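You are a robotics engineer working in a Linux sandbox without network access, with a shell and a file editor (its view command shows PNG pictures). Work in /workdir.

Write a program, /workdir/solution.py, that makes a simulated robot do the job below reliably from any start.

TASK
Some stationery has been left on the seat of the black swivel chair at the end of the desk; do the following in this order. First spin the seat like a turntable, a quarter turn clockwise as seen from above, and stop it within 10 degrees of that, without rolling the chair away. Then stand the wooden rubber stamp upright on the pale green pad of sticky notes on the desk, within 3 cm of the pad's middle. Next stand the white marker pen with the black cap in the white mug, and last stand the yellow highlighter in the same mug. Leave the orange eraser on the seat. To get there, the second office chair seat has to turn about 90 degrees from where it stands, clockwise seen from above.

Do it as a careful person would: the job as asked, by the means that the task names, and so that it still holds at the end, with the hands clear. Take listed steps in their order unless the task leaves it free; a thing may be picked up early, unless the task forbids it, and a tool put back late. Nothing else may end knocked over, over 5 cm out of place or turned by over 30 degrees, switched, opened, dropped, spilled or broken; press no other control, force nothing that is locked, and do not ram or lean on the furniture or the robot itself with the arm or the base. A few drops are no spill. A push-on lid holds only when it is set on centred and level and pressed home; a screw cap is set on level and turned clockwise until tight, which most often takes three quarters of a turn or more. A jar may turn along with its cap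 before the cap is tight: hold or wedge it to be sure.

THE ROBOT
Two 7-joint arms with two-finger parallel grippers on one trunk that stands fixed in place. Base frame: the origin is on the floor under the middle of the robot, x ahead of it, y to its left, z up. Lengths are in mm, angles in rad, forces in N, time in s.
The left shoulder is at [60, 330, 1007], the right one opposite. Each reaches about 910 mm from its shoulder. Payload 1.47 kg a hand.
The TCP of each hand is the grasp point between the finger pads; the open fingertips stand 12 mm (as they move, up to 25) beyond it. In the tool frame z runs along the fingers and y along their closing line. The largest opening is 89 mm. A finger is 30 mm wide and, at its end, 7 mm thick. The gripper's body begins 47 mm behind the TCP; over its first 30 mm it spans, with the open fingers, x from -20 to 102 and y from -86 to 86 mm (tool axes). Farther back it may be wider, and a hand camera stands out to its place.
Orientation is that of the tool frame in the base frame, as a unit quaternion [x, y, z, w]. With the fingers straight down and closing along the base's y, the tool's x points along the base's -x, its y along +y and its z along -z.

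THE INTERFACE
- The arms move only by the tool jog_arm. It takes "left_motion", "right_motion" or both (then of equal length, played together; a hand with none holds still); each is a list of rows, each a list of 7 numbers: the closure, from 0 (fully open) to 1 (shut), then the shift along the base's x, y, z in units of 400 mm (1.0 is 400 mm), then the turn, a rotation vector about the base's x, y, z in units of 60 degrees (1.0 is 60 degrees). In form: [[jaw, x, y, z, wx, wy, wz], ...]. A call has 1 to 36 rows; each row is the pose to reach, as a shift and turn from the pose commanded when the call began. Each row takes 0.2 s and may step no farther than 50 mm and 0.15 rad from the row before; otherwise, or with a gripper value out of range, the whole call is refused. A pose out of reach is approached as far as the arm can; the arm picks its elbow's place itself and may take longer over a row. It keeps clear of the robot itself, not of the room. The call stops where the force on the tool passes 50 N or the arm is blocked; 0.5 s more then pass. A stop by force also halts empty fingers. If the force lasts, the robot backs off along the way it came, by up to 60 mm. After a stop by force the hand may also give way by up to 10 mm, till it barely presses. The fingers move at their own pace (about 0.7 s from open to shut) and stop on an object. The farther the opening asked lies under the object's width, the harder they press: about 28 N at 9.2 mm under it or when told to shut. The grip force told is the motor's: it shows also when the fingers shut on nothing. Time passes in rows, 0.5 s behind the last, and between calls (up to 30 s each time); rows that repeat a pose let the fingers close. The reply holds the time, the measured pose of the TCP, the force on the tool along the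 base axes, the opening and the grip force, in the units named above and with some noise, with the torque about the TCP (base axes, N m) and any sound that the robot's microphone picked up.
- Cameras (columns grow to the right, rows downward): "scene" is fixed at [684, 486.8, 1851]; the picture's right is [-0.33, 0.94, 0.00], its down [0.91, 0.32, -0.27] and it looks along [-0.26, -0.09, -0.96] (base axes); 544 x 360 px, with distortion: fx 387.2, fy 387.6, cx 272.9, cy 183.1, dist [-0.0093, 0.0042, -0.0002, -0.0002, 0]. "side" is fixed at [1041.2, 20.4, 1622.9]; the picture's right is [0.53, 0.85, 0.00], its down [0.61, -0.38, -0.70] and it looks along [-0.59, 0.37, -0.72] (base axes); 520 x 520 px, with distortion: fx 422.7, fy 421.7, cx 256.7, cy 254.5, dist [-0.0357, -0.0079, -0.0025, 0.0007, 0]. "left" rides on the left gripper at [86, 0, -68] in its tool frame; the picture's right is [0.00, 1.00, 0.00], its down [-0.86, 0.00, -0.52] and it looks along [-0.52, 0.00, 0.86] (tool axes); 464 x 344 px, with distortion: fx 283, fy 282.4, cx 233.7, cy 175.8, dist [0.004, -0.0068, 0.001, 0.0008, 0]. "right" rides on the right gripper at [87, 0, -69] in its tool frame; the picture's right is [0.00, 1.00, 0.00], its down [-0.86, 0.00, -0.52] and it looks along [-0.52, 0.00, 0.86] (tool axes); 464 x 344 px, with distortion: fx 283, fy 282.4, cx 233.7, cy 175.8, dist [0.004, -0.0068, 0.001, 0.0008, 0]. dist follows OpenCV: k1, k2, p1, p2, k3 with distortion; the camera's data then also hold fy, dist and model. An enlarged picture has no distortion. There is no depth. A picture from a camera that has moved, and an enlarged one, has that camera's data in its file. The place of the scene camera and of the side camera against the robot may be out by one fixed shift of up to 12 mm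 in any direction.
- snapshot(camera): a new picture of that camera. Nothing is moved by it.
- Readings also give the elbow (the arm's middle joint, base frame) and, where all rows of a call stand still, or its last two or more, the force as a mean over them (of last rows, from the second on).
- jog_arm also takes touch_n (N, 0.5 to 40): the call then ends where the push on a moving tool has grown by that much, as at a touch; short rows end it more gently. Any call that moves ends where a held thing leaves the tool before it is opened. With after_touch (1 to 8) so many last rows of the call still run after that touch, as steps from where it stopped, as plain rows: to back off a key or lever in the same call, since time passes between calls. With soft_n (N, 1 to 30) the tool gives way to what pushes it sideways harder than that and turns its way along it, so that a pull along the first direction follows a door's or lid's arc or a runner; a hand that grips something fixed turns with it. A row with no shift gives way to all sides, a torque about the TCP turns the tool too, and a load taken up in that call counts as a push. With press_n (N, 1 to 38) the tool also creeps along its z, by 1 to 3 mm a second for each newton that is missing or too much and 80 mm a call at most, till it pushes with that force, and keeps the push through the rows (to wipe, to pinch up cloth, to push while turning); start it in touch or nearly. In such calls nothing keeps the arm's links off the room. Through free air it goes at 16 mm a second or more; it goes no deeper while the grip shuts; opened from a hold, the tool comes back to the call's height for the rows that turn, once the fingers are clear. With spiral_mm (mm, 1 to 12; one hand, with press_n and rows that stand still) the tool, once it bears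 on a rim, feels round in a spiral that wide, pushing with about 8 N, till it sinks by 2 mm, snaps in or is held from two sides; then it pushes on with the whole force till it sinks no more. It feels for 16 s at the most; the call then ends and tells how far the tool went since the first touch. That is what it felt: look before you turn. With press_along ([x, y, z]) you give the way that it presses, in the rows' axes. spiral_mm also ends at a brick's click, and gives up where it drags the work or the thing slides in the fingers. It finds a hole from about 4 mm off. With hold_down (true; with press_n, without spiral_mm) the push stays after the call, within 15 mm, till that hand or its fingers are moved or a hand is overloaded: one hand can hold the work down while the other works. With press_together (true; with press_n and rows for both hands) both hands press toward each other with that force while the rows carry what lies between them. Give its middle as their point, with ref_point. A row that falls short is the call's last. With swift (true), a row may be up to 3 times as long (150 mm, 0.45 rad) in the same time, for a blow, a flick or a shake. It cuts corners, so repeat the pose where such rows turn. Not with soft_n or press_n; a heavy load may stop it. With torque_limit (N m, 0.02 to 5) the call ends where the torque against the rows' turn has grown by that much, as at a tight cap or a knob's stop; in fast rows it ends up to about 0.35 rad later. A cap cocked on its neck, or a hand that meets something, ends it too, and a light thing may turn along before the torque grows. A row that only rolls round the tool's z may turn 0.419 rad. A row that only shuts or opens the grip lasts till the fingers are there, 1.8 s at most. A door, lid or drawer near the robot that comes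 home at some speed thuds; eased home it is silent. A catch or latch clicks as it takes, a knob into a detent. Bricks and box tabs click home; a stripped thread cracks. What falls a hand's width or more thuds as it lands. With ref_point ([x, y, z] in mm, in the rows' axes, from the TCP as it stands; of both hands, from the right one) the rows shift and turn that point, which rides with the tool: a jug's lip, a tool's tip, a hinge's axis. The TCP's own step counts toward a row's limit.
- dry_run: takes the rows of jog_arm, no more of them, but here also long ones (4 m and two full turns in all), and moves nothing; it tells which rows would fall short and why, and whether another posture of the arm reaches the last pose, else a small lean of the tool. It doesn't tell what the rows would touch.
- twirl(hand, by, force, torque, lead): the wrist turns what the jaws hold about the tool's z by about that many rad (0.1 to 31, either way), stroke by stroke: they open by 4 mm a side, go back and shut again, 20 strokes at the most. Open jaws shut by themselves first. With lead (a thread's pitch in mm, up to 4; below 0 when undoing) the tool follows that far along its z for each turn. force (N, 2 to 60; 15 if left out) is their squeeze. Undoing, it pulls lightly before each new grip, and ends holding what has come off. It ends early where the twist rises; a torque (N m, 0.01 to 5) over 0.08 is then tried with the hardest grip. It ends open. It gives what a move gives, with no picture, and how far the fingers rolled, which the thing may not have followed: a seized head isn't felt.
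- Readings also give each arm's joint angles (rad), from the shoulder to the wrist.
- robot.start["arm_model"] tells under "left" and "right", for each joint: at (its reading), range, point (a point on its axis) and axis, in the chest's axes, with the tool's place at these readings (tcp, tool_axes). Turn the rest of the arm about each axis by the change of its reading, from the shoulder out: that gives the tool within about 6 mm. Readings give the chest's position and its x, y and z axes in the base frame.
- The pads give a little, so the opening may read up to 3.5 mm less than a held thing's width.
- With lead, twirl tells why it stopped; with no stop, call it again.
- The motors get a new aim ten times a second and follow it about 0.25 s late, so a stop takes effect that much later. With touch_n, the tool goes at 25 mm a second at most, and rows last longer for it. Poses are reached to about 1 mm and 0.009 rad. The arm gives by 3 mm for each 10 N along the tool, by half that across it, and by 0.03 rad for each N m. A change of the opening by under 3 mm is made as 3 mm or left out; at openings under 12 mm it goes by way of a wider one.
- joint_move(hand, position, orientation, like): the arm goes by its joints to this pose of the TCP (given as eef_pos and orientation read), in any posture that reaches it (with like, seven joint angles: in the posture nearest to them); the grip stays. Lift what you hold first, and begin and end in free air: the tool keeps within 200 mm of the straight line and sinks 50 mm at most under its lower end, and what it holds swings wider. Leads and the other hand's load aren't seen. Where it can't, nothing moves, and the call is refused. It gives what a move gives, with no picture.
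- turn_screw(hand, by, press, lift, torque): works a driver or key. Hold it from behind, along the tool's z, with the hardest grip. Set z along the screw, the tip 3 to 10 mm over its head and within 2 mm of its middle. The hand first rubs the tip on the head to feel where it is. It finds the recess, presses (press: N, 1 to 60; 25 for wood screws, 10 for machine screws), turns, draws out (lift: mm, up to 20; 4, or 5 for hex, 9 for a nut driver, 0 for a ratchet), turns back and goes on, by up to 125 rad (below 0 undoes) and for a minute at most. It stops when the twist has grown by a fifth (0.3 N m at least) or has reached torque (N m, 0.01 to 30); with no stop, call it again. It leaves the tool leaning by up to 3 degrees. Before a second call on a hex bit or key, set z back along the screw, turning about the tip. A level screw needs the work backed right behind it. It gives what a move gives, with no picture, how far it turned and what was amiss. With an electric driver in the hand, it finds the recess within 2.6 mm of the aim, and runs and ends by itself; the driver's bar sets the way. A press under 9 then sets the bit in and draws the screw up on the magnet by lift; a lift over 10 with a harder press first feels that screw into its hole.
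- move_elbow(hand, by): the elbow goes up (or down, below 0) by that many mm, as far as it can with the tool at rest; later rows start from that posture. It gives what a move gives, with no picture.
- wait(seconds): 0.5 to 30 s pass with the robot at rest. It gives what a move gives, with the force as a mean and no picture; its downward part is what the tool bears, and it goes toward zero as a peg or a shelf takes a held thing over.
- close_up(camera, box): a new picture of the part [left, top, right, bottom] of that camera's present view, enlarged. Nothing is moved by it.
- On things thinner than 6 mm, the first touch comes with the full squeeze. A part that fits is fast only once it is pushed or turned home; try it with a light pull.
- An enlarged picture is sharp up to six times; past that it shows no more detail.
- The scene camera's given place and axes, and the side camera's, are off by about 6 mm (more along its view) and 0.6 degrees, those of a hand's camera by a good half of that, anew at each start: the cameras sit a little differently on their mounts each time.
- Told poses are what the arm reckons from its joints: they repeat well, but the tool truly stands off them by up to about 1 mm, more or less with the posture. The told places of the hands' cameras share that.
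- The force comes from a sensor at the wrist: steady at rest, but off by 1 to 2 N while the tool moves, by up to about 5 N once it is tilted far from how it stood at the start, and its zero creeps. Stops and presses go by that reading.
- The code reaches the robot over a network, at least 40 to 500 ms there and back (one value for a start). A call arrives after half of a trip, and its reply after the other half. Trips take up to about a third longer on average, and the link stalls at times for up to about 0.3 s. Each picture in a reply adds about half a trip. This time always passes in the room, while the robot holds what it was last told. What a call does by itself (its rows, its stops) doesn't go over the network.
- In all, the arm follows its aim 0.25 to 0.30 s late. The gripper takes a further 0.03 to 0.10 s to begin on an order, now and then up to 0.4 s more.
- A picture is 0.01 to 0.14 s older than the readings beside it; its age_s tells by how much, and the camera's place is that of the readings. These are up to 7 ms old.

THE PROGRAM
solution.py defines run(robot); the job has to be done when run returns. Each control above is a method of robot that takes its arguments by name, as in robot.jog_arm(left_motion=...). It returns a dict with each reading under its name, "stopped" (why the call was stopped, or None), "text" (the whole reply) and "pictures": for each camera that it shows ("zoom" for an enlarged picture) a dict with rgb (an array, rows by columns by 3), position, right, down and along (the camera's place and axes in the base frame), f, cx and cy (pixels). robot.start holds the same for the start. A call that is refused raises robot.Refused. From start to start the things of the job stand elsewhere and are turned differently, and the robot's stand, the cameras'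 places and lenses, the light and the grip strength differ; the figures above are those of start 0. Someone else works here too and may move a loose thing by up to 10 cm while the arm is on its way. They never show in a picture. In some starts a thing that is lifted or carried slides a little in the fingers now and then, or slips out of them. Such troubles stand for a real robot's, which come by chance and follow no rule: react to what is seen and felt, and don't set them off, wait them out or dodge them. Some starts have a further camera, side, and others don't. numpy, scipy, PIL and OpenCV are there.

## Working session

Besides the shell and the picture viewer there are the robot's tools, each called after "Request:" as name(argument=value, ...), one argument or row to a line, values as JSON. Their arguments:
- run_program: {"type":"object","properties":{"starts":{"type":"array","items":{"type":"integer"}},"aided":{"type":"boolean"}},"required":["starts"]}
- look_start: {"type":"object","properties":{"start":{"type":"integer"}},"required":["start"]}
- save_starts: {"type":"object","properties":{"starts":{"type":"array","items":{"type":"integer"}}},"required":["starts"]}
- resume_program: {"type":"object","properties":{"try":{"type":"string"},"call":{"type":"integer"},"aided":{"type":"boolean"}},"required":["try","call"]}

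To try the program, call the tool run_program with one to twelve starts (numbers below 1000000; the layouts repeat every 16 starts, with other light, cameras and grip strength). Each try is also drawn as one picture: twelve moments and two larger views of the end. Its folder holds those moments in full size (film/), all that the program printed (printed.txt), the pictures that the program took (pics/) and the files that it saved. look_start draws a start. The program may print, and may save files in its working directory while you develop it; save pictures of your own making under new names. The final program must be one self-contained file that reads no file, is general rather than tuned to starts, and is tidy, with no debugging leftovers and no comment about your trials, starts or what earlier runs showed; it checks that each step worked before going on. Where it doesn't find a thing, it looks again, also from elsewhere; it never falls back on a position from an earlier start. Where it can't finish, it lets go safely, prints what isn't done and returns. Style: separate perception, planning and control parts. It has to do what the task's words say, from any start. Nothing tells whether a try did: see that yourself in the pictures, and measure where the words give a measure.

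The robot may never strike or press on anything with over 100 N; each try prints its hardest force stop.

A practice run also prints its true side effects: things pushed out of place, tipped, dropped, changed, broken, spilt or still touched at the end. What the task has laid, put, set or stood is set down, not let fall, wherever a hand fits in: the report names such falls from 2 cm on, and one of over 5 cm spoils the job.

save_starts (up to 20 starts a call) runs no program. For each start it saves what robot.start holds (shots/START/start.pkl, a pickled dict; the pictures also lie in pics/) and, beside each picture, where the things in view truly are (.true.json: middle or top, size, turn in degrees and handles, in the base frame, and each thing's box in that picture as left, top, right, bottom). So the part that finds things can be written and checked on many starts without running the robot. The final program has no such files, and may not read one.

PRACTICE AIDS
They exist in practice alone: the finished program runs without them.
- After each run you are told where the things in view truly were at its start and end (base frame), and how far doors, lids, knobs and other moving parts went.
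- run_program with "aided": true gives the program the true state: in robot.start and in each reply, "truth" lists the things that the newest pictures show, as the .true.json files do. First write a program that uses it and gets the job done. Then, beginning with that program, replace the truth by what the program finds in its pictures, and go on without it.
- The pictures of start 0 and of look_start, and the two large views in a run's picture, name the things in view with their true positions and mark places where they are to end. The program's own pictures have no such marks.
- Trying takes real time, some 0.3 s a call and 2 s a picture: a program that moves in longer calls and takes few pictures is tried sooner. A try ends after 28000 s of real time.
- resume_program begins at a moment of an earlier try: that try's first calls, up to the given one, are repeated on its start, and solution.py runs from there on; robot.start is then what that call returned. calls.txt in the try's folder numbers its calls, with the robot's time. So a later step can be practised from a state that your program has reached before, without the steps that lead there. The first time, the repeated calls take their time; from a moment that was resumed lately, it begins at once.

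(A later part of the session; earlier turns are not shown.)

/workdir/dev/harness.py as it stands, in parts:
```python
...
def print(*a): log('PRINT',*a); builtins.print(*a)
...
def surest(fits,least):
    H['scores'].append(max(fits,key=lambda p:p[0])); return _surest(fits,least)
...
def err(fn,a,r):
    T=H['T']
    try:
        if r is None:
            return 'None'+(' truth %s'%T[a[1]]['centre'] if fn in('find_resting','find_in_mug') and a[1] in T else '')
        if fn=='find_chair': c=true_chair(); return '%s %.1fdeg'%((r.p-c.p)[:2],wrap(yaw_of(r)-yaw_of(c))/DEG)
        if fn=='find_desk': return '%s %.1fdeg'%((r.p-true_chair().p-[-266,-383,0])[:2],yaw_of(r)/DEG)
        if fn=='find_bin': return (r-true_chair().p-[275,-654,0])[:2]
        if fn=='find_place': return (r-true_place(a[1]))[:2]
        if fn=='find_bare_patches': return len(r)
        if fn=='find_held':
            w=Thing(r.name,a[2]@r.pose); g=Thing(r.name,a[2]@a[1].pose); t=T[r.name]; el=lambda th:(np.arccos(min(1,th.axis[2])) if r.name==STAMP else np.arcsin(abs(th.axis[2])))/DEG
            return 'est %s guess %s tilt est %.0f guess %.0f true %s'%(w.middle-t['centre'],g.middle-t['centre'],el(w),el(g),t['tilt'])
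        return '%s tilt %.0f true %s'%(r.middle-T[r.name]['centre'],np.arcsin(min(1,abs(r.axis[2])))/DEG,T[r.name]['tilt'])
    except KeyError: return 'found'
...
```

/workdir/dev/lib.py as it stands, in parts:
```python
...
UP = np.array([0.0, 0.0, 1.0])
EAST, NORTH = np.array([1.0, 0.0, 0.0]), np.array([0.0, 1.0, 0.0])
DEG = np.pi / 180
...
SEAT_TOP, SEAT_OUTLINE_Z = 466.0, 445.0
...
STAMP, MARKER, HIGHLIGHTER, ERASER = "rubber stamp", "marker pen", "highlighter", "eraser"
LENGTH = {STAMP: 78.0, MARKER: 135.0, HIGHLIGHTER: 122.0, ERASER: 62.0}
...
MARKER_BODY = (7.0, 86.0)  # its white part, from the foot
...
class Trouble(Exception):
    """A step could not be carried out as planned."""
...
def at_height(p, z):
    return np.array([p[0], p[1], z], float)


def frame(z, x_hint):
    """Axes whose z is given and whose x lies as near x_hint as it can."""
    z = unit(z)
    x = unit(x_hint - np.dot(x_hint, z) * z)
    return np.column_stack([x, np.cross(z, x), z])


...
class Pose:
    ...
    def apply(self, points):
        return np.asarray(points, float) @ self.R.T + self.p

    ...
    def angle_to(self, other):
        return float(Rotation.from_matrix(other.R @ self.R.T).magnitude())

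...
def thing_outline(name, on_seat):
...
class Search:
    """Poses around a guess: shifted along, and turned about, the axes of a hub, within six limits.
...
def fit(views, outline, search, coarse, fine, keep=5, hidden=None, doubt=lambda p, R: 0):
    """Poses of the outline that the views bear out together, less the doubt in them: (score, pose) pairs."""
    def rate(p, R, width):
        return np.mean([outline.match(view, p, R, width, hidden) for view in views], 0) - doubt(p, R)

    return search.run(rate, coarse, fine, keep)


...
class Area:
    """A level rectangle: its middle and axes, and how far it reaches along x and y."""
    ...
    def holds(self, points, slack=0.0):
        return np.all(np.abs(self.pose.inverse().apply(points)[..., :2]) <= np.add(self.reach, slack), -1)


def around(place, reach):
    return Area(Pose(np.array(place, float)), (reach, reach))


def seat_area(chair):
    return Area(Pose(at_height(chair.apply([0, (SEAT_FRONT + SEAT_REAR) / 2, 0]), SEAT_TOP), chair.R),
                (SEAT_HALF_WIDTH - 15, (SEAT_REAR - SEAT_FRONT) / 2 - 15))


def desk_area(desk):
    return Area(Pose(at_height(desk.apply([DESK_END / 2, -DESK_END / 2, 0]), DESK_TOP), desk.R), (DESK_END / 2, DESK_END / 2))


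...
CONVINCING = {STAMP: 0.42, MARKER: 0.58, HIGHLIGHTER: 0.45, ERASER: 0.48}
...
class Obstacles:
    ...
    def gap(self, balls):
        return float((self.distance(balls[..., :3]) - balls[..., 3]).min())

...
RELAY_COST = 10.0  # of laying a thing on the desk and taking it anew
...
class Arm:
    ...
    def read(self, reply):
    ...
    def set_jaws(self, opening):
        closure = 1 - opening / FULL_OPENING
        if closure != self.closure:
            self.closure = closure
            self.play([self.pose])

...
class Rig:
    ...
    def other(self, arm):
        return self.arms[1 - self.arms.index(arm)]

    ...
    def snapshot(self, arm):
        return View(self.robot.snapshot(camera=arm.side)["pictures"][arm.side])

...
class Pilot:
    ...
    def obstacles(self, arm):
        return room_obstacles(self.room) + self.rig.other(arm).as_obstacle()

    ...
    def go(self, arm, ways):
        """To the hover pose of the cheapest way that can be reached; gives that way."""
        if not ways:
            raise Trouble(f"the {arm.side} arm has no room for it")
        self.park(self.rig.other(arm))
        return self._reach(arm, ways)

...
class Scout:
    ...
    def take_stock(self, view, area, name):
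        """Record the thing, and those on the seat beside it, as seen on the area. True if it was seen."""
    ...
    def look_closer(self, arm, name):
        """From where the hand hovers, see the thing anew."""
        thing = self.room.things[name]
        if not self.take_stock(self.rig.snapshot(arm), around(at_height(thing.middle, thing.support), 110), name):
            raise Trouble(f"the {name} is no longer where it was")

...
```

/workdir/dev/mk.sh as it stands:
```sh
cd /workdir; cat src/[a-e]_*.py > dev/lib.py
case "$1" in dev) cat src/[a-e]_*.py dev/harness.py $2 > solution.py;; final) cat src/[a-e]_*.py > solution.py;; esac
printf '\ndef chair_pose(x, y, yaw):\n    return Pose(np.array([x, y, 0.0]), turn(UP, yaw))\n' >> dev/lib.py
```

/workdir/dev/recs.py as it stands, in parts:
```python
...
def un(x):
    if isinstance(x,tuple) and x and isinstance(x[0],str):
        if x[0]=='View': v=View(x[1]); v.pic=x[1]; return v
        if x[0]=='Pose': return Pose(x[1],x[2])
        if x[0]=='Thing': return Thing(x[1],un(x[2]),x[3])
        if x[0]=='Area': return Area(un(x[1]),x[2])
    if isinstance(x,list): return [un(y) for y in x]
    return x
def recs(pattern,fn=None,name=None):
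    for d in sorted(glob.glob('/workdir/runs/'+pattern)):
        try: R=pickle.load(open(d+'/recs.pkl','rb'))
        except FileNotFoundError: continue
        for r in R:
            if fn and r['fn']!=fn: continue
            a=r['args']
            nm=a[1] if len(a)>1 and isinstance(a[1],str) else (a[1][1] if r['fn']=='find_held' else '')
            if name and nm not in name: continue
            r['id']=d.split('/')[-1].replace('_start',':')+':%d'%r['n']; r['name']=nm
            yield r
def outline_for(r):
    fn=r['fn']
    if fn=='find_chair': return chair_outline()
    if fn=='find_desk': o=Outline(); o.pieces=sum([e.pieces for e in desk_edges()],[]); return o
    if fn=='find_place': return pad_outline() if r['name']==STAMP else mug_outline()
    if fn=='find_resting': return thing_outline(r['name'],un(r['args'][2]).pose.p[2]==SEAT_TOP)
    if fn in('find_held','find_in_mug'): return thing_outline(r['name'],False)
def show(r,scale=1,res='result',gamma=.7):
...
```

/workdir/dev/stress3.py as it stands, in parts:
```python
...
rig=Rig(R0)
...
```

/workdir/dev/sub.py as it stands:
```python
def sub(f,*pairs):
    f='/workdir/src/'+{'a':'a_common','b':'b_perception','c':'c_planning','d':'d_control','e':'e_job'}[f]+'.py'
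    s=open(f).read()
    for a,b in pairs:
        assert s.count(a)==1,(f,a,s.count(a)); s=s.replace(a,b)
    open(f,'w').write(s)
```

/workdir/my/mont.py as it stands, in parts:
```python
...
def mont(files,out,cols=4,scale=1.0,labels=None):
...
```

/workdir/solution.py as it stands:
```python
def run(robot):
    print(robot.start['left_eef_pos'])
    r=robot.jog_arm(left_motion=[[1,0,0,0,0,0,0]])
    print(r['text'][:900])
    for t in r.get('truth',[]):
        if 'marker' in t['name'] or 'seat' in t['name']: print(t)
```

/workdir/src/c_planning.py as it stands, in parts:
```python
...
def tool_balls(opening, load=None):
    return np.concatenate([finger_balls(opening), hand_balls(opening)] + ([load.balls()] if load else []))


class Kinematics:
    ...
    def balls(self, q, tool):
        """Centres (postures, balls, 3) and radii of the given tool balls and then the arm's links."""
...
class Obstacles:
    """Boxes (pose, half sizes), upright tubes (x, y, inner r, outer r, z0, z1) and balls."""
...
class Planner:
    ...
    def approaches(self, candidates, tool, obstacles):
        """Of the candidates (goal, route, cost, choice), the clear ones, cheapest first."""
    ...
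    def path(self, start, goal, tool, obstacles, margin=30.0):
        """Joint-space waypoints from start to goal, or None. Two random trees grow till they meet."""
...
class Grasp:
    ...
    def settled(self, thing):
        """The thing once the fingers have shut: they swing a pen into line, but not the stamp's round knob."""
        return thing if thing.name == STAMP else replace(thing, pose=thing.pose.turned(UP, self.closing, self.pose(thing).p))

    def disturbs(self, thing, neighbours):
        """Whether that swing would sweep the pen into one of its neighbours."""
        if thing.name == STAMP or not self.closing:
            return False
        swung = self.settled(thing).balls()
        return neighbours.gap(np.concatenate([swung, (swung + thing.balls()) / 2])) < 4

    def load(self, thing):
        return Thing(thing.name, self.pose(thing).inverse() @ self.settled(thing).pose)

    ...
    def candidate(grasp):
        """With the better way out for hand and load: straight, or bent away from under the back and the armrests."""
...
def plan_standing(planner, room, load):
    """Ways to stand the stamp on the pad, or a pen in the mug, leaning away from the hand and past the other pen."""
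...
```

```bash
cd /workdir && python3 - <<'EOF'
import sys; sys.path.insert(0,'dev')
from sub import sub
sub('b',
('''def find_resting(views, name, area, least=None):''','''def find_resting(views, name, area):'''),
('''surest(fits, least or CONVINCING[name])''','''surest(fits, CONVINCING[name])'''),
('''def find_held(''','''def find_again(view, thing):
    """The thing, if it still rests where it was seen. Less of it need show than in a fresh search."""
    hub = Pose(thing.middle, frame(UP, EAST if thing.upright else thing.axis))
    search = Search(thing.pose, hub, (24, 16, 0, 0, 0, 16 * DEG), LENGTH[thing.name] / 3)
    pose = surest(fit([view], thing_outline(thing.name, thing.support == SEAT_TOP), search, 6, 2, keep=3), 0.36)
    if pose is None or pose.angle_to(thing.pose) > 10 * DEG:
        return None
    seen = replace(thing, pose=pose)
    return seen if Area(hub, (16, 9)).holds(seen.middle) else None


def find_held('''))
sub('c',
('SPINE_FRONT - 13, 380','SPINE_FRONT - 3, 380'),
('''            # Fingers that are slanted or askew meet the thing with one corner, so they grip farther in.
            point = point - up * (max(0, 75 - abs(self.slant)) / 3 + 15 * (abs(self.closing) > 30 * DEG))
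''','''            # Fingers that are slanted or askew meet the thing with their corners, so they grip farther in.
            point = point - up * (max(0, 75 - abs(self.slant)) / 3 + 1.35 * max(0, abs(self.closing) / DEG - 18))
'''),
('''    def disturbs(self, thing, neighbours):
        """Whether that swing would sweep the pen into one of its neighbours."""
        if thing.name == STAMP or not self.closing:
            return False
        swung = self.settled(thing).balls()
        return neighbours.gap(np.concatenate([swung, (swung + thing.balls()) / 2])) < 4
''','''    def swings_freely(self, thing, obstacles, area):
        """Whether that swing meets nothing and leaves the pen's middle on the area."""
        if thing.name == STAMP or not self.closing:
            return True
        swung = self.settled(thing)
        return area.holds(swung.middle) and obstacles.gap(np.concatenate([swung.balls(), (swung.balls() + thing.balls()) / 2])) > -3
'''),
('''    neighbours = Obstacles(balls=[other.balls() for other in room.things.values() if other is not thing])
''','''    area = seat_area(room.chair) if thing.support == SEAT_TOP else desk_area(room.desk)
'''),
('''    thing, ways = room.things[name], []
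    obstacles, gate''','''    thing = room.things[name]
    obstacles, gate'''),
('''        if not ways or ways[0].cost > RELAY_COST:
            candidates = [candidate(each) for each in grasps if not each.disturbs(thing, neighbours)]
            ways += planner.approaches(list(filter(None, candidates)), tool_balls(grasps[0].opening), obstacles)
    return sorted(ways, key=lambda way: way.cost)
''','''        candidates = [candidate(each) for each in grasps if each.swings_freely(thing, obstacles, area)]
        ways = planner.approaches(list(filter(None, candidates)), tool_balls(grasps[0].opening), obstacles)
        if ways:
            break
    return ways
'''))
sub('e',
('''        """From where the hand hovers, see the thing anew."""
        thing = self.room.things[name]
        if not self.take_stock(self.rig.snapshot(arm), around(at_height(thing.middle, thing.support), 110), name):
            raise Trouble(f"the {name} is no longer where it was")

    def still_there(self, arm, name):
        thing = self.room.things[name]
        seen = find_resting([self.rig.snapshot(arm)], name, around(at_height(thing.middle, thing.support), 50), 0.2)
        if seen is None:
            return False
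        plain_to_see = (np.mean(MARKER_BODY) if name == MARKER else LENGTH[name] / 2) * UP
        off = (seen.pose.apply(plain_to_see) - thing.pose.apply(plain_to_see)) @ arm.pose.R
        return abs(off[1]) < 8 and np.linalg.norm(off) < 30 and abs(seen.axis @ thing.axis) > np.cos(10 * DEG)
''','''        """From where the hand hovers, see the thing anew. True if it was seen."""
        thing, view = self.room.things[name], self.rig.snapshot(arm)
        if not self.take_stock(view, around(at_height(thing.middle, thing.support), 110), name):
            seen = find_again(view, thing)
            if seen:
                self.room.things[name] = seen
        return name in self.room.things

    def still_there(self, arm, name):
        return find_again(self.rig.snapshot(arm), self.room.things[name]) is not None
'''),
('''            self.pilot.go(arm, [way for way in plans[arm] if way.choice.opening == opening])
            self.scout.look_closer(arm, name)
''','''            way = self.pilot.go(arm, plans[arm])
            if not self.scout.look_closer(arm, name):
                self.failures.append(way.goal)
                raise Trouble(f"the {name} is no longer where it was")
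'''),
('''            opening = plans[arm][0].choice.opening
            arm.set_jaws(opening)
''','''            arm.set_jaws(plans[arm][0].choice.opening)
'''),
('''                arm.set_jaws(way.choice.opening)
                raise Trouble(f"the fingers missed the {name}")
''','''                raise Trouble(f"the fingers missed the {name}")
'''),
('''            self.failures.append(way.goal)
            raise
''','''            self.failures.append(way.goal)
            arm.set_jaws(way.choice.opening)
            raise
'''))
sub('c',('''                kind = way.choice.slant, way.choice.opening
                if kind not in onward:
                    standing = plan_standing(planner, room, way.choice.load(thing))
                    onward[kind] = standing[0].cost if standing else relay_cost
                ways.append(replace(way, cost=way.cost + onward[kind]))
''','''                slant = way.choice.slant
                if slant not in onward:
                    standing = plan_standing(planner, room, way.choice.load(thing))
                    onward[slant] = standing[0].cost if standing else relay_cost
                ways.append(replace(way, cost=way.cost + onward[slant]))
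'''))
EOF
python3 - <<'EOF'
s=open('/workdir/dev/harness.py').read()
s=s.replace("        if fn=='find_bare_patches': return len(r)\n","        if fn=='find_bare_patches': return len(r)\n")
open('/workdir/dev/harness.py','w').write(s)
s=open('/workdir/dev/recs.py').read()
s=s.replace("if r['fn']=='find_held' else '')","if r['fn'] in('find_held','find_again') else '')").replace("    if fn in('find_held','find_in_mug')","    if fn=='find_again': return thing_outline(r['name'],r['args'][1][3]==SEAT_TOP)\n    if fn in('find_held','find_in_mug')")
open('/workdir/dev/recs.py','w').write(s)
EOF
cat > dev/x_wide.py <<'EOF'
# test hook: pens on the seat are taken only with the skewed and slanted fallback grasps
_gf=grasp_families
def grasp_families(thing):
    f=_gf(thing)
    if thing.name==STAMP or thing.support!=SEAT_TOP: return f
    return [[g for g in (f[2] if thing.name==MARKER else f[1]) if abs(g.slant)<=60]]+f
EOF
sh dev/mk.sh dev dev/x_wide.py; export OMP_NUM_THREADS=1 OPENBLAS_NUM_THREADS=1; (timeout 560 python3 dev/t28.py 0 80 > /tmp/s1 2>&1 & timeout 560 python3 dev/t28.py 80 160 > /tmp/s2 2>&1; wait); cat /tmp/s1 /tmp/s2
```

```text
7 250.0 [ 51. 185.] 9 []
10 400.0 [-148.  185.] 171 []
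19 250.0 [-33. 186.] 8 []
28 450.0 [144. 184.] 5 []
55 250.0 [136. 184.] 168 []
80 5 {'y52': 0, 'y30': 0, 's45': 0, 'r18': 0}
85 450.0 [ -9. 184.] 15 []
95 250.0 [ 17. 186.] 171 []
99 250.0 [ 45. 187.] 178 []
111 250.0 [122. 188.] 178 []
80 4 {'y52': 0, 'y30': 0, 's45': 0, 'r18': 0}
```

Request:
run_program(
  starts=[322,323,324,326],
  aided=true,
)

```text
start 322: the program ran to its end; ended at 385 s after 202 calls; force stops 0; side effects: none; picture: runs/028_start322/film.png
truly, at the start (base frame, mm): second office chair seat middle [600.0, 350.0, 591.0], turned to 90.0 degrees (shut 0.0, open 90.0); rubber stamp middle [579.0, 221.0, 505.0], turned -90.0 degrees; sticky notes middle [475.0, -328.0, 755.0], turned 158.0 degrees; marker pen middle [484.0, 215.0, 475.0], turned -114.0 degrees; mug middle [727.0, -208.0, 797.0], turned -79.0 degrees; highlighter middle [742.0, 115.0, 474.0], turned 19.0 degrees
truly, at the end (base frame, mm): second office chair seat middle [700.0, 250.0, 591.0], turned to -0.0 degrees (shut 0.0, open 90.0); rubber stamp middle [481.0, -329.0, 799.0], turned -126.0 degrees; sticky notes middle [475.0, -328.0, 755.0], turned 158.0 degrees; marker pen middle [739.0, -204.0, 824.0], turned -34.0 degrees; mug middle [727.0, -208.0, 797.0], turned -79.0 degrees; highlighter middle [744.0, -186.0, 817.0], turned 146.0 degrees
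truly, parts that move: second office chair seat turns from 0 (shut) to 90 (open) degrees: 90 at the start, 0 to 90.1 on the way, -0 at the end
Done: the seat is turned, the stamp stands on the pad and both pens stand in the mug.

start 323: the program ran to its end; ended at 404 s after 221 calls; force stops 0; side effects: none; picture: runs/028_start323/film.png
truly, at the start (base frame, mm): second office chair seat middle [500.0, 550.0, 591.0], turned to 90.0 degrees (shut 0.0, open 90.0); rubber stamp middle [535.0, 432.0, 505.0], turned -90.0 degrees; sticky notes middle [315.0, 19.0, 755.0], turned 73.0 degrees; marker pen middle [415.0, 391.0, 475.0], turned -121.0 degrees; mug middle [429.0, -157.0, 797.0], turned -106.0 degrees; highlighter middle [303.0, 397.0, 474.0], turned 121.0 degrees
truly, at the end (base frame, mm): second office chair seat middle [600.0, 447.0, 591.0], turned to -1.6 degrees (shut 0.0, open 90.0); rubber stamp middle [313.0, 13.0, 799.0], turned -102.0 degrees; sticky notes middle [315.0, 19.0, 755.0], turned 73.0 degrees; marker pen middle [448.0, -155.0, 824.0], turned 112.0 degrees; mug middle [429.0, -157.0, 797.0], turned -106.0 degrees; highlighter middle [432.0, -138.0, 818.0], turned 177.0 degrees
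truly, parts that move: second office chair seat turns from 0 (shut) to 90 (open) degrees: 90 at the start, -1.6 to 90 on the way, -1.6 at the end
Done: the seat is turned, the stamp stands on the pad and both pens stand in the mug.

start 324: the program ran to its end; ended at 538 s after 276 calls; force stops 0; side effects: none; picture: runs/028_start324/film.png
truly, at the start (base frame, mm): second office chair seat middle [500.0, 500.0, 591.0], turned to 90.0 degrees (shut 0.0, open 90.0); rubber stamp middle [441.0, 278.0, 505.0], turned -90.0 degrees; sticky notes middle [364.0, -304.0, 755.0], turned 5.0 degrees; marker pen middle [618.0, 438.0, 475.0], turned -17.0 degrees; mug middle [602.0, -219.0, 797.0], turned 79.0 degrees; highlighter middle [524.0, 254.0, 474.0], turned 64.0 degrees
truly, at the end (base frame, mm): second office chair seat middle [600.0, 404.0, 591.0], turned to 2.2 degrees (shut 0.0, open 90.0); rubber stamp middle [360.0, -308.0, 799.0], turned -140.0 degrees; sticky notes middle [364.0, -304.0, 755.0], turned 5.0 degrees; marker pen middle [610.0, -255.0, 824.0], turned -28.0 degrees; mug middle [602.0, -219.0, 797.0], turned 79.0 degrees; highlighter middle [592.0, -243.0, 813.0], turned 103.0 degrees
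truly, parts that move: second office chair seat turns from 0 (shut) to 90 (open) degrees: 90 at the start, 2.2 to 90 on the way, 2.2 at the end
Setback: the marker pen slipped out of the fingers.
Setback: the marker pen slipped out of the fingers.
Setback: the highlighter has been moved.
Done: the seat is turned, the stamp stands on the pad and both pens stand in the mug.

start 326: the program ran to its end; ended at 358 s after 189 calls; force stops 0; side effects: none; picture: runs/028_start326/film.png
truly, at the start (base frame, mm): second office chair seat middle [500.0, 550.0, 591.0], turned to 90.0 degrees (shut 0.0, open 90.0); rubber stamp middle [698.0, 457.0, 505.0], turned -90.0 degrees; sticky notes middle [389.0, -201.0, 755.0], turned -176.0 degrees; marker pen middle [535.0, 342.0, 475.0], turned 99.0 degrees; mug middle [582.0, -105.0, 797.0], turned 119.0 degrees; highlighter middle [649.0, 269.0, 474.0], turned 63.0 degrees
truly, at the end (base frame, mm): second office chair seat middle [600.0, 448.0, 591.0], turned to -1.1 degrees (shut 0.0, open 90.0); rubber stamp middle [386.0, -204.0, 799.0], turned -129.0 degrees; sticky notes middle [389.0, -201.0, 755.0], turned -176.0 degrees; marker pen middle [607.0, -135.0, 824.0], turned -36.0 degrees; mug middle [582.0, -105.0, 797.0], turned 119.0 degrees; highlighter middle [597.0, -116.0, 813.0], turned -9.0 degrees
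truly, parts that move: second office chair seat turns from 0 (shut) to 90 (open) degrees: 90 at the start, -1.1 to 90.2 on the way, -1.1 at the end
Done: the seat is turned, the stamp stands on the pad and both pens stand in the mug.
```

```bash
cd /workdir && for d in runs/028*; do echo == $d; sed -n '/deliver marker/,$p' $d/log.txt | grep -E "way |PRINT|lay_down|grip|STOP|again" | sed -E 's/([0-9]\.[0-9]{2})[0-9]+/\1/g' | cut -c1-150; done
```

```text
== runs/028_start322
 72  136s   way left Grasp(by_foot=False, slant=60, closing=0.90, roll=0.0, opening=86.0) cost 19.0
 74  140s    again  0.83 [1.7 1.7 0. ] tilt 0 true 0
 76  145s   grip 18.9 [0.2 0.6 1. ]
 77  147s lay_down left
102  189s   way left Grasp(by_foot=False, slant=80, closing=0.0, roll=0.0, opening=42.0) cost 1.6
104  195s    again  0.74 [9.7 1.  1. ] tilt 0 true 54
106  199s   grip 18.1 [0.1 0.2 0.2]
135  251s   way left Grasp(by_foot=True, slant=60, closing=-0.66, roll=0.0, opening=70.0) cost 17.2
137  254s    again  0.82 [0.5 0.9 0.5] tilt 0 true 0
139  259s   grip 15.9 [-0.1 -0.1  0.6]
140  261s lay_down left
164  311s   way left Grasp(by_foot=True, slant=80, closing=0.0, roll=0.0, opening=42.0) cost 4.0
166  319s    again  0.79 [ 2.8  1.5 -0.5] tilt 0 true 0
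168  324s   grip 15.9 [-0.1 -0.4  1. ]
201  381s PRINT Done: the seat is turned, the stamp stands on the pad and both pens stand in the mug.
== runs/028_start323
 72  139s   way left Grasp(by_foot=True, slant=60, closing=0.90, roll=0.0, opening=86.0) cost 19.1
 74  144s    again  0.84 [-4.   1.4  0. ] tilt 0 true 0
 76  149s   grip 16.8 [-0.1  1.2  2.1]
 77  152s lay_down left
103  198s   way left Grasp(by_foot=True, slant=80, closing=0.0, roll=0.0, opening=42.0) cost 2.3
105  204s    again  0.66 [-3.6  3.2  0. ] tilt 0 true 0
107  209s   grip 16.8 [-0.1 -0.1  0. ]
130  247s REFUSED joint_move left [ 176.7 -237.2  959.7] it found no way there; nothing moved from [-0.51, 1.01, 1.64, 2.46, 0.53, -0.67, -1.4] like [
131  249s REFUSED joint_move left [ 176.7 -237.2  959.7] it found no way there; nothing moved from [-0.24, 0.76, 1.52, 2.46, 0.4, -0.54, -1.12] like [
132  250s REFUSED joint_move left [ 176.7 -237.2  959.7] it found no way there; nothing moved from [-0.11, 0.68, 1.5, 2.45, 0.44, -0.48, -1.09] like [
133  252s REFUSED joint_move left [ 176.7 -237.2  959.7] it found no way there; nothing moved from [-0.05, 0.61, 1.46, 2.45, 0.37, -0.43, -0.98] like 
144  270s   way left Grasp(by_foot=True, slant=60, closing=0.66, roll=0.0, opening=70.0) cost 17.3
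146  275s    again  0.79 [4.  1.  0.5] tilt 0 true 0
148  280s   grip 16.0 [-0.3  0.3  0.6]
149  282s lay_down left
176  331s   way right Grasp(by_foot=True, slant=80, closing=0.0, roll=0.0, opening=42.0) cost 3.4
178  339s    again  0.53 [-5.9 -2.5 -0.5] tilt 0 true 0
180  343s   grip 16.0 [ 0.3 -0.1 -0.6]
215  400s PRINT Done: the seat is turned, the stamp stands on the pad and both pens stand in the mug.
== runs/028_start324
 85  155s   way left Grasp(by_foot=False, slant=60, closing=-0.90, roll=0.0, opening=86.0) cost 19.0
 87  159s    again  0.88 [2.  4.3 0. ] tilt 0 true 0
 89  164s   grip 17.6 [-0.5  0.1  0. ]
 90  166s STOP jog_arm stopped in row 7 (left hand): the held thing left the tool; the commanded pose is now the measured one
 90  166s PRINT Setback: the marker pen slipped out of the fingers.
115  214s   way left Grasp(by_foot=False, slant=60, closing=-0.90, roll=0.0, opening=86.0) cost 19.1
117  218s    again  0.83 [ 8.5 -0.2  0. ] tilt 0 true 0
119  224s   grip 16.8 [-0.9 -0.2  4.3]
120  226s lay_down left
145  272s   way left Grasp(by_foot=False, slant=80, closing=0.0, roll=0.0, opening=42.0) cost 1.7
147  278s    again  0.58 [-3.4 -3.9  1. ] tilt 0 true 36
149  283s   grip 19.6 [-0.2 -0.5  0.7]
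151  286s STOP joint_move stopped (left hand): the held thing left the tool; the commanded pose is now the measured one
151  286s PRINT Setback: the marker pen slipped out of the fingers.
160  303s   way left Grasp(by_foot=False, slant=80, closing=0.0, roll=0.0, opening=42.0) cost 1.7
162  308s    again  0.56 [-3.6 -3.8  1. ] tilt 0 true 54
164  313s   grip 18.0 [-0.3  0.4  0.6]
193  365s   way left Grasp(by_foot=False, slant=60, closing=-0.66, roll=0.0, opening=70.0) cost 17.0
195  370s    again  0.77 [-5.2  1.   0.5] tilt 0 true 0
197  375s   grip 17.2 [-0.4  0.4  1.2]
198  377s lay_down left
220  422s   way left Grasp(by_foot=False, slant=80, closing=0.0, roll=0.0, opening=42.0) cost 2.1
222  430s    again  0.62 None
223  433s PRINT Setback: the highlighter has been moved.
233  456s   way left Grasp(by_foot=True, slant=80, closing=0.0, roll=0.0, opening=42.0) cost 2.4
235  464s    again  0.84 [ 4.8  3.6 -0.5] tilt 0 true 0
237  469s   grip 15.6 [-0.1  0.2  0.2]
274  533s PRINT Done: the seat is turned, the stamp stands on the pad and both pens stand in the mug.
== runs/028_start326
 81  154s   way left Grasp(by_foot=False, slant=60, closing=-0.90, roll=0.0, opening=86.0) cost 18.9
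 83  159s    again  0.75 [1.2 2.3 0. ] tilt 0 true 0
 85  164s   grip 17.7 [ 0.  -0.2  2. ]
 86  166s lay_down left
108  211s   way left Grasp(by_foot=False, slant=80, closing=0.0, roll=0.0, opening=42.0) cost 1.8
110  216s    again  0.66 [1.8 0.9 0. ] tilt 0 true 0
112  221s   grip 20.1 [0.1 0.1 0.1]
146  279s   way right Grasp(by_foot=False, slant=90, closing=0.0, roll=0.20, opening=42.0) cost 11.7
148  283s    again  0.77 [-2.4  0.6  0.5] tilt 0 true 0
150  288s   grip 16.7 [-0.4  0.   0.1]
187  354s PRINT Done: the seat is turned, the stamp stands on the pad and both pens stand in the mug.
```

```bash
cd /workdir && grep -E "^ ?(21[0-9]|22[0-9]|23[0-5]) " runs/028_start324/log.txt | grep -E "resting|again|PRINT" | cut -c1-150; python3 - <<'EOF'
import sys; sys.path.insert(0,'/workdir/dev')
from recs import *
ims=[];L=[]
for r in recs('028_start324'):
    if r['n'] in (220,222,233) and r['name']==HIGHLIGHTER:
        print(r['id'],r['T'][HIGHLIGHTER])
        ims+=show(r,1,res=un(r['args'][1]) if r['fn']=='find_again' else 'result'); L.append(r['id'])
mont(ims,'/tmp/a.png',3,1.0,L)
EOF
sh dev/mk.sh dev
```

```text
214  407s    resting highlighter 0.81 [-1.  -7.8 -0.5] tilt 0 true 0
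220  422s    resting highlighter 0.74 [ 0.1 -5.1 -0.5] tilt 0 true 0
222  430s    again  0.62 None
223  433s PRINT Setback: the highlighter has been moved.
228  440s    resting highlighter 0.82 [-4.3 -6.3 -0.5] tilt 0 true 0
233  456s    resting highlighter 0.84 [ 3.2  4.7 -0.5] tilt 0 true 0
235  464s    again  0.84 [ 4.8  3.6 -0.5] tilt 0 true 0
028:324:220 {'name': 'highlighter', 'centre': [341.0, -57.0, 759.0], 'size': [122.0, 17.0, 17.0], 'yaw': -1.0, 'tilt': 0, 'foot_top_z': [750.0, 767.0]}
028:324:222 {'name': 'highlighter', 'centre': [341.0, -57.0, 759.0], 'size': [122.0, 17.0, 17.0], 'yaw': -1.0, 'tilt': 0, 'foot_top_z': [750.0, 767.0]}
028:324:233 {'name': 'highlighter', 'centre': [341.0, -57.0, 759.0], 'size': [122.0, 17.0, 17.0], 'yaw': -1.0, 'tilt': 0, 'foot_top_z': [750.0, 767.0]}
```

View /tmp/a.png

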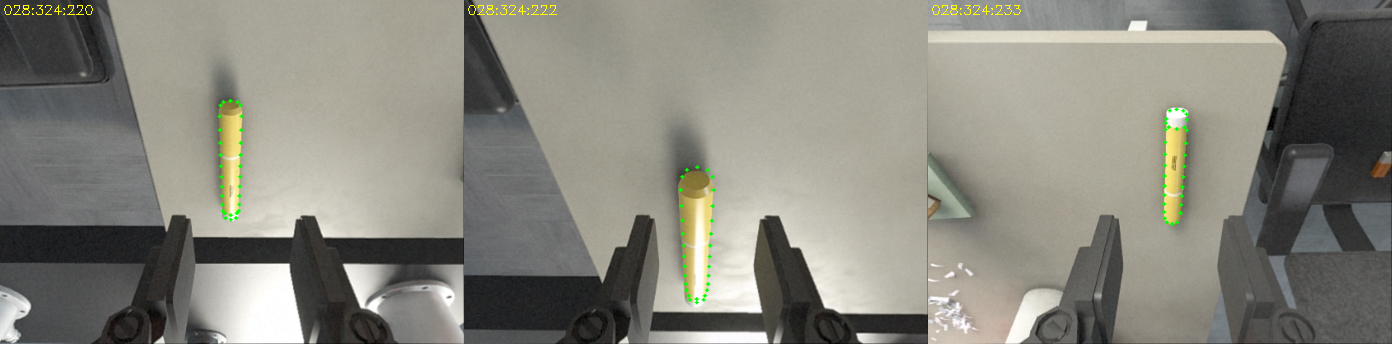

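```bash
cd /workdir && python3 - <<'EOF'
import sys; sys.path.insert(0,'dev')
from sub import sub
sub('b',('Area(hub, (16, 9))','Area(hub, (11 if thing.upright else 22, 9))'))
EOF
sh dev/mk.sh dev
```

```text
(no output)
```

Request:
run_program(
  starts=[305,321,337,353,328,344,325,313,314,315,316,319],
  aided=true,
)

```text
start 305: the program ran to its end; ended at 426 s after 243 calls; force stops 0; side effects: none; picture: runs/029_start305/film.png
truly, at the start (base frame, mm): second office chair seat middle [500.0, 550.0, 591.0], turned to 90.0 degrees (shut 0.0, open 90.0); rubber stamp middle [386.0, 480.0, 505.0], turned -90.0 degrees; sticky notes middle [347.0, -170.0, 755.0], turned 64.0 degrees; marker pen middle [445.0, 613.0, 475.0], turned 25.0 degrees; mug middle [576.0, -173.0, 797.0], turned -143.0 degrees; highlighter middle [677.0, 369.0, 474.0], turned -46.0 degrees
truly, at the end (base frame, mm): second office chair seat middle [600.0, 451.0, 591.0], turned to 0.3 degrees (shut 0.0, open 90.0); rubber stamp middle [347.0, -172.0, 799.0], turned 109.0 degrees; sticky notes middle [347.0, -170.0, 755.0], turned 64.0 degrees; marker pen middle [607.0, -173.0, 824.0], turned 138.0 degrees; mug middle [576.0, -173.0, 797.0], turned -143.0 degrees; highlighter middle [586.0, -170.0, 813.0], turned -61.0 degrees
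truly, parts that move: second office chair seat turns from 0 (shut) to 90 (open) degrees: 90 at the start, 0.3 to 90 on the way, 0.3 at the end
Setback: setting the highlighter down failed 8 times.
Done: the seat is turned, the stamp stands on the pad and both pens stand in the mug.

start 321: the program ran to its end; ended at 392 s after 188 calls; force stops 0; side effects: none; picture: runs/029_start321/film.png
truly, at the start (base frame, mm): second office chair seat middle [500.0, 550.0, 591.0], turned to 90.0 degrees (shut 0.0, open 90.0); rubber stamp middle [386.0, 480.0, 505.0], turned -90.0 degrees; sticky notes middle [347.0, -170.0, 755.0], turned 64.0 degrees; marker pen middle [445.0, 613.0, 475.0], turned 25.0 degrees; mug middle [576.0, -173.0, 797.0], turned -143.0 degrees; highlighter middle [677.0, 369.0, 474.0], turned -46.0 degrees
truly, at the end (base frame, mm): second office chair seat middle [601.0, 449.0, 591.0], turned to -0.5 degrees (shut 0.0, open 90.0); rubber stamp middle [343.0, -173.0, 799.0], turned 108.0 degrees; sticky notes middle [347.0, -170.0, 755.0], turned 64.0 degrees; marker pen middle [608.0, -174.0, 823.0], turned 125.0 degrees; mug middle [576.0, -173.0, 797.0], turned -143.0 degrees; highlighter middle [595.0, -156.0, 812.0], turned 180.0 degrees
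truly, parts that move: second office chair seat turns from 0 (shut) to 90 (open) degrees: 90 at the start, -0.5 to 90.1 on the way, -0.5 at the end
Setback: the marker pen slipped out of the fingers.
Setback: the marker pen slipped out of the fingers.
Done: the seat is turned, the stamp stands on the pad and both pens stand in the mug.

start 337: the program ran to its end; ended at 286 s after 151 calls; force stops 0; side effects: none; picture: runs/029_start337/film.png
truly, at the start (base frame, mm): second office chair seat middle [500.0, 550.0, 591.0], turned to 90.0 degrees (shut 0.0, open 90.0); rubber stamp middle [386.0, 480.0, 505.0], turned -90.0 degrees; sticky notes middle [347.0, -170.0, 755.0], turned 64.0 degrees; marker pen middle [445.0, 613.0, 475.0], turned 25.0 degrees; mug middle [576.0, -173.0, 797.0], turned -143.0 degrees; highlighter middle [677.0, 369.0, 474.0], turned -46.0 degrees
truly, at the end (base frame, mm): second office chair seat middle [600.0, 450.0, 591.0], turned to 0.0 degrees (shut 0.0, open 90.0); rubber stamp middle [349.0, -168.0, 799.0], turned 110.0 degrees; sticky notes middle [347.0, -170.0, 755.0], turned 64.0 degrees; marker pen middle [606.0, -174.0, 824.0], turned 136.0 degrees; mug middle [576.0, -173.0, 797.0], turned -143.0 degrees; highlighter middle [593.0, -160.0, 817.0], turned 120.0 degrees
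truly, parts that move: second office chair seat turns from 0 (shut) to 90 (open) degrees: 90 at the start, 0 to 90 on the way, 0 at the end
Done: the seat is turned, the stamp stands on the pad and both pens stand in the mug.

start 353: the program ran to its end; ended at 300 s after 152 calls; force stops 0; side effects: none; picture: runs/029_start353/film.png
truly, at the start (base frame, mm): second office chair seat middle [500.0, 550.0, 591.0], turned to 90.0 degrees (shut 0.0, open 90.0); rubber stamp middle [386.0, 480.0, 505.0], turned -90.0 degrees; sticky notes middle [347.0, -170.0, 755.0], turned 64.0 degrees; marker pen middle [445.0, 613.0, 475.0], turned 25.0 degrees; mug middle [576.0, -173.0, 797.0], turned -143.0 degrees; highlighter middle [677.0, 369.0, 474.0], turned -46.0 degrees
truly, at the end (base frame, mm): second office chair seat middle [600.0, 451.0, 591.0], turned to 0.8 degrees (shut 0.0, open 90.0); rubber stamp middle [345.0, -173.0, 799.0], turned 110.0 degrees; sticky notes middle [347.0, -170.0, 755.0], turned 64.0 degrees; marker pen middle [606.0, -174.0, 824.0], turned 136.0 degrees; mug middle [576.0, -173.0, 797.0], turned -143.0 degrees; highlighter middle [585.0, -167.0, 812.0], turned 95.0 degrees
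truly, parts that move: second office chair seat turns from 0 (shut) to 90 (open) degrees: 90 at the start, 0.8 to 90 on the way, 0.8 at the end
Done: the seat is turned, the stamp stands on the pad and both pens stand in the mug.

start 328: the program ran to its end; ended at 304 s after 163 calls; force stops 0; side effects: none; picture: runs/029_start328/film.png
truly, at the start (base frame, mm): second office chair seat middle [500.0, 550.0, 591.0], turned to 90.0 degrees (shut 0.0, open 90.0); rubber stamp middle [461.0, 361.0, 505.0], turned -90.0 degrees; sticky notes middle [424.0, -174.0, 755.0], turned -67.0 degrees; marker pen middle [369.0, 607.0, 475.0], turned 153.0 degrees; mug middle [575.0, -40.0, 797.0], turned -44.0 degrees; highlighter middle [368.0, 445.0, 474.0], turned -124.0 degrees
truly, at the end (base frame, mm): second office chair seat middle [600.0, 450.0, 591.0], turned to 0.3 degrees (shut 0.0, open 90.0); rubber stamp middle [424.0, -175.0, 799.0], turned -124.0 degrees; sticky notes middle [424.0, -174.0, 755.0], turned -67.0 degrees; marker pen middle [584.0, -33.0, 824.0], turned 179.0 degrees; mug middle [575.0, -40.0, 797.0], turned -44.0 degrees; highlighter middle [562.0, -34.0, 818.0], turned 173.0 degrees
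truly, parts that move: second office chair seat turns from 0 (shut) to 90 (open) degrees: 90 at the start, 0.3 to 90 on the way, 0.3 at the end
Done: the seat is turned, the stamp stands on the pad and both pens stand in the mug.

start 344: the program ran to its end; ended at 328 s after 162 calls; force stops 0; side effects: none; picture: runs/029_start344/film.png
truly, at the start (base frame, mm): second office chair seat middle [500.0, 550.0, 591.0], turned to 90.0 degrees (shut 0.0, open 90.0); rubber stamp middle [461.0, 361.0, 505.0], turned -90.0 degrees; sticky notes middle [424.0, -174.0, 755.0], turned -67.0 degrees; marker pen middle [369.0, 607.0, 475.0], turned 153.0 degrees; mug middle [575.0, -40.0, 797.0], turned -44.0 degrees; highlighter middle [368.0, 445.0, 474.0], turned -124.0 degrees
truly, at the end (base frame, mm): second office chair seat middle [601.0, 447.0, 591.0], turned to -1.4 degrees (shut 0.0, open 90.0); rubber stamp middle [419.0, -179.0, 799.0], turned -126.0 degrees; sticky notes middle [424.0, -174.0, 755.0], turned -67.0 degrees; marker pen middle [578.0, -40.0, 824.0], turned 147.0 degrees; mug middle [575.0, -40.0, 797.0], turned -44.0 degrees; highlighter middle [565.0, -22.0, 812.0], turned -165.0 degrees
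truly, parts that move: second office chair seat turns from 0 (shut) to 90 (open) degrees: 90 at the start, -1.4 to 90 on the way, -1.4 at the end
Done: the seat is turned, the stamp stands on the pad and both pens stand in the mug.

start 325: the program ran to its end; ended at 373 s after 182 calls; force stops 0; side effects: none; picture: runs/029_start325/film.png
truly, at the start (base frame, mm): second office chair seat middle [500.0, 550.0, 591.0], turned to 90.0 degrees (shut 0.0, open 90.0); rubber stamp middle [668.0, 436.0, 505.0], turned -90.0 degrees; sticky notes middle [389.0, -74.0, 755.0], turned -6.0 degrees; marker pen middle [384.0, 581.0, 475.0], turned -26.0 degrees; mug middle [569.0, -74.0, 797.0], turned -67.0 degrees; highlighter middle [622.0, 375.0, 474.0], turned -88.0 degrees
truly, at the end (base frame, mm): second office chair seat middle [600.0, 449.0, 591.0], turned to -0.6 degrees (shut 0.0, open 90.0); rubber stamp middle [388.0, -80.0, 799.0], turned -101.0 degrees; sticky notes middle [389.0, -74.0, 755.0], turned -6.0 degrees; marker pen middle [557.0, -46.0, 818.0], turned 117.0 degrees; mug middle [563.0, -72.0, 797.0], turned -70.0 degrees; highlighter middle [555.0, -68.0, 814.0], turned -35.0 degrees
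truly, parts that move: second office chair seat turns from 0 (shut) to 90 (open) degrees: 90 at the start, -0.6 to 90 on the way, -0.6 at the end
Setback: the highlighter slipped out of the fingers.
Done: the seat is turned, the stamp stands on the pad and both pens stand in the mug.

start 313: the program ran to its end; ended at 311 s after 170 calls; force stops 0; side effects: none; picture: runs/029_start313/film.png
truly, at the start (base frame, mm): second office chair seat middle [500.0, 550.0, 591.0], turned to 90.0 degrees (shut 0.0, open 90.0); rubber stamp middle [695.0, 552.0, 505.0], turned -90.0 degrees; sticky notes middle [551.0, -36.0, 755.0], turned -16.0 degrees; marker pen middle [363.0, 365.0, 475.0], turned -79.0 degrees; mug middle [427.0, -204.0, 797.0], turned -138.0 degrees; highlighter middle [431.0, 503.0, 474.0], turned -53.0 degrees
truly, at the end (base frame, mm): second office chair seat middle [600.0, 450.0, 591.0], turned to 0.1 degrees (shut 0.0, open 90.0); rubber stamp middle [556.0, -33.0, 799.0], turned -167.0 degrees; sticky notes middle [551.0, -36.0, 755.0], turned -16.0 degrees; marker pen middle [442.0, -213.0, 824.0], turned -78.0 degrees; mug middle [427.0, -204.0, 797.0], turned -138.0 degrees; highlighter middle [454.0, -197.0, 815.0], turned -62.0 degrees
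truly, parts that move: second office chair seat turns from 0 (shut) to 90 (open) degrees: 90 at the start, 0 to 90 on the way, 0.1 at the end
Setback: the highlighter slipped out of the fingers.
Done: the seat is turned, the stamp stands on the pad and both pens stand in the mug.

start 314: the program ran to its end; ended at 274 s after 158 calls; force stops 0; side effects: none; picture: runs/029_start314/film.png
truly, at the start (base frame, mm): second office chair seat middle [500.0, 550.0, 591.0], turned to 90.0 degrees (shut 0.0, open 90.0); rubber stamp middle [379.0, 425.0, 505.0], turned -90.0 degrees; sticky notes middle [337.0, -120.0, 755.0], turned 126.0 degrees; marker pen middle [475.0, 411.0, 475.0], turned -40.0 degrees; mug middle [509.0, -107.0, 797.0], turned 98.0 degrees; highlighter middle [683.0, 357.0, 474.0], turned -63.0 degrees
truly, at the end (base frame, mm): second office chair seat middle [601.0, 449.0, 591.0], turned to -0.6 degrees (shut 0.0, open 90.0); rubber stamp middle [335.0, -129.0, 799.0], turned 70.0 degrees; sticky notes middle [337.0, -120.0, 755.0], turned 126.0 degrees; marker pen middle [521.0, -141.0, 824.0], turned -48.0 degrees; mug middle [509.0, -107.0, 797.0], turned 98.0 degrees; highlighter middle [505.0, -130.0, 812.0], turned 86.0 degrees
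truly, parts that move: second office chair seat turns from 0 (shut) to 90 (open) degrees: 90 at the start, -0.6 to 90 on the way, -0.6 at the end
Done: the seat is turned, the stamp stands on the pad and both pens stand in the mug.

start 315: the program ran to its end; ended at 279 s after 158 calls; force stops 0; side effects: none; picture: runs/029_start315/film.png
truly, at the start (base frame, mm): second office chair seat middle [500.0, 500.0, 591.0], turned to 90.0 degrees (shut 0.0, open 90.0); rubber stamp middle [473.0, 234.0, 505.0], turned -90.0 degrees; sticky notes middle [486.0, -230.0, 755.0], turned -175.0 degrees; marker pen middle [410.0, 306.0, 475.0], turned 84.0 degrees; mug middle [670.0, -65.0, 797.0], turned 22.0 degrees; highlighter middle [329.0, 344.0, 474.0], turned -126.0 degrees
truly, at the end (base frame, mm): second office chair seat middle [600.0, 399.0, 591.0], turned to -0.3 degrees (shut 0.0, open 90.0); rubber stamp middle [487.0, -233.0, 799.0], turned -149.0 degrees; sticky notes middle [486.0, -230.0, 755.0], turned -175.0 degrees; marker pen middle [669.0, -83.0, 824.0], turned -28.0 degrees; mug middle [670.0, -65.0, 797.0], turned 22.0 degrees; highlighter middle [649.0, -79.0, 812.0], turned 115.0 degrees
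truly, parts that move: second office chair seat turns from 0 (shut) to 90 (open) degrees: 90 at the start, -0.3 to 90 on the way, -0.3 at the end
Done: the seat is turned, the stamp stands on the pad and both pens stand in the mug.

start 316: the program ran to its end; ended at 307 s after 175 calls; force stops 0; side effects: none; picture: runs/029_start316/film.png
truly, at the start (base frame, mm): second office chair seat middle [500.0, 550.0, 591.0], turned to 90.0 degrees (shut 0.0, open 90.0); rubber stamp middle [559.0, 291.0, 505.0], turned -90.0 degrees; sticky notes middle [350.0, -227.0, 755.0], turned 71.0 degrees; marker pen middle [337.0, 471.0, 475.0], turned 98.0 degrees; mug middle [550.0, -148.0, 797.0], turned -109.0 degrees; highlighter middle [676.0, 335.0, 474.0], turned 91.0 degrees
truly, at the end (base frame, mm): second office chair seat middle [600.0, 450.0, 591.0], turned to -0.1 degrees (shut 0.0, open 90.0); rubber stamp middle [342.0, -235.0, 799.0], turned -133.0 degrees; sticky notes middle [350.0, -227.0, 755.0], turned 71.0 degrees; marker pen middle [574.0, -136.0, 821.0], turned -163.0 degrees; mug middle [550.0, -148.0, 797.0], turned -109.0 degrees; highlighter middle [566.0, -120.0, 816.0], turned -167.0 degrees
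truly, parts that move: second office chair seat turns from 0 (shut) to 90 (open) degrees: 90 at the start, -0.1 to 90 on the way, -0.1 at the end
Done: the seat is turned, the stamp stands on the pad and both pens stand in the mug.

start 319: the program ran to its end; ended at 276 s after 158 calls; force stops 0; side effects: none; picture: runs/029_start319/film.png
truly, at the start (base frame, mm): second office chair seat middle [500.0, 550.0, 591.0], turned to 90.0 degrees (shut 0.0, open 90.0); rubber stamp middle [620.0, 450.0, 505.0], turned -90.0 degrees; sticky notes middle [329.0, 1.0, 755.0], turned 101.0 degrees; marker pen middle [392.0, 503.0, 475.0], turned -45.0 degrees; mug middle [583.0, -166.0, 797.0], turned -68.0 degrees; highlighter middle [563.0, 307.0, 474.0], turned 116.0 degrees
truly, at the end (base frame, mm): second office chair seat middle [600.0, 451.0, 591.0], turned to 0.4 degrees (shut 0.0, open 90.0); rubber stamp middle [325.0, -10.0, 799.0], turned -103.0 degrees; sticky notes middle [329.0, 1.0, 755.0], turned 101.0 degrees; marker pen middle [589.0, -164.0, 824.0], turned -34.0 degrees; mug middle [583.0, -166.0, 797.0], turned -68.0 degrees; highlighter middle [571.0, -157.0, 818.0], turned -43.0 degrees
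truly, parts that move: second office chair seat turns from 0 (shut) to 90 (open) degrees: 90 at the start, 0.4 to 90.1 on the way, 0.4 at the end
Done: the seat is turned, the stamp stands on the pad and both pens stand in the mug.
```

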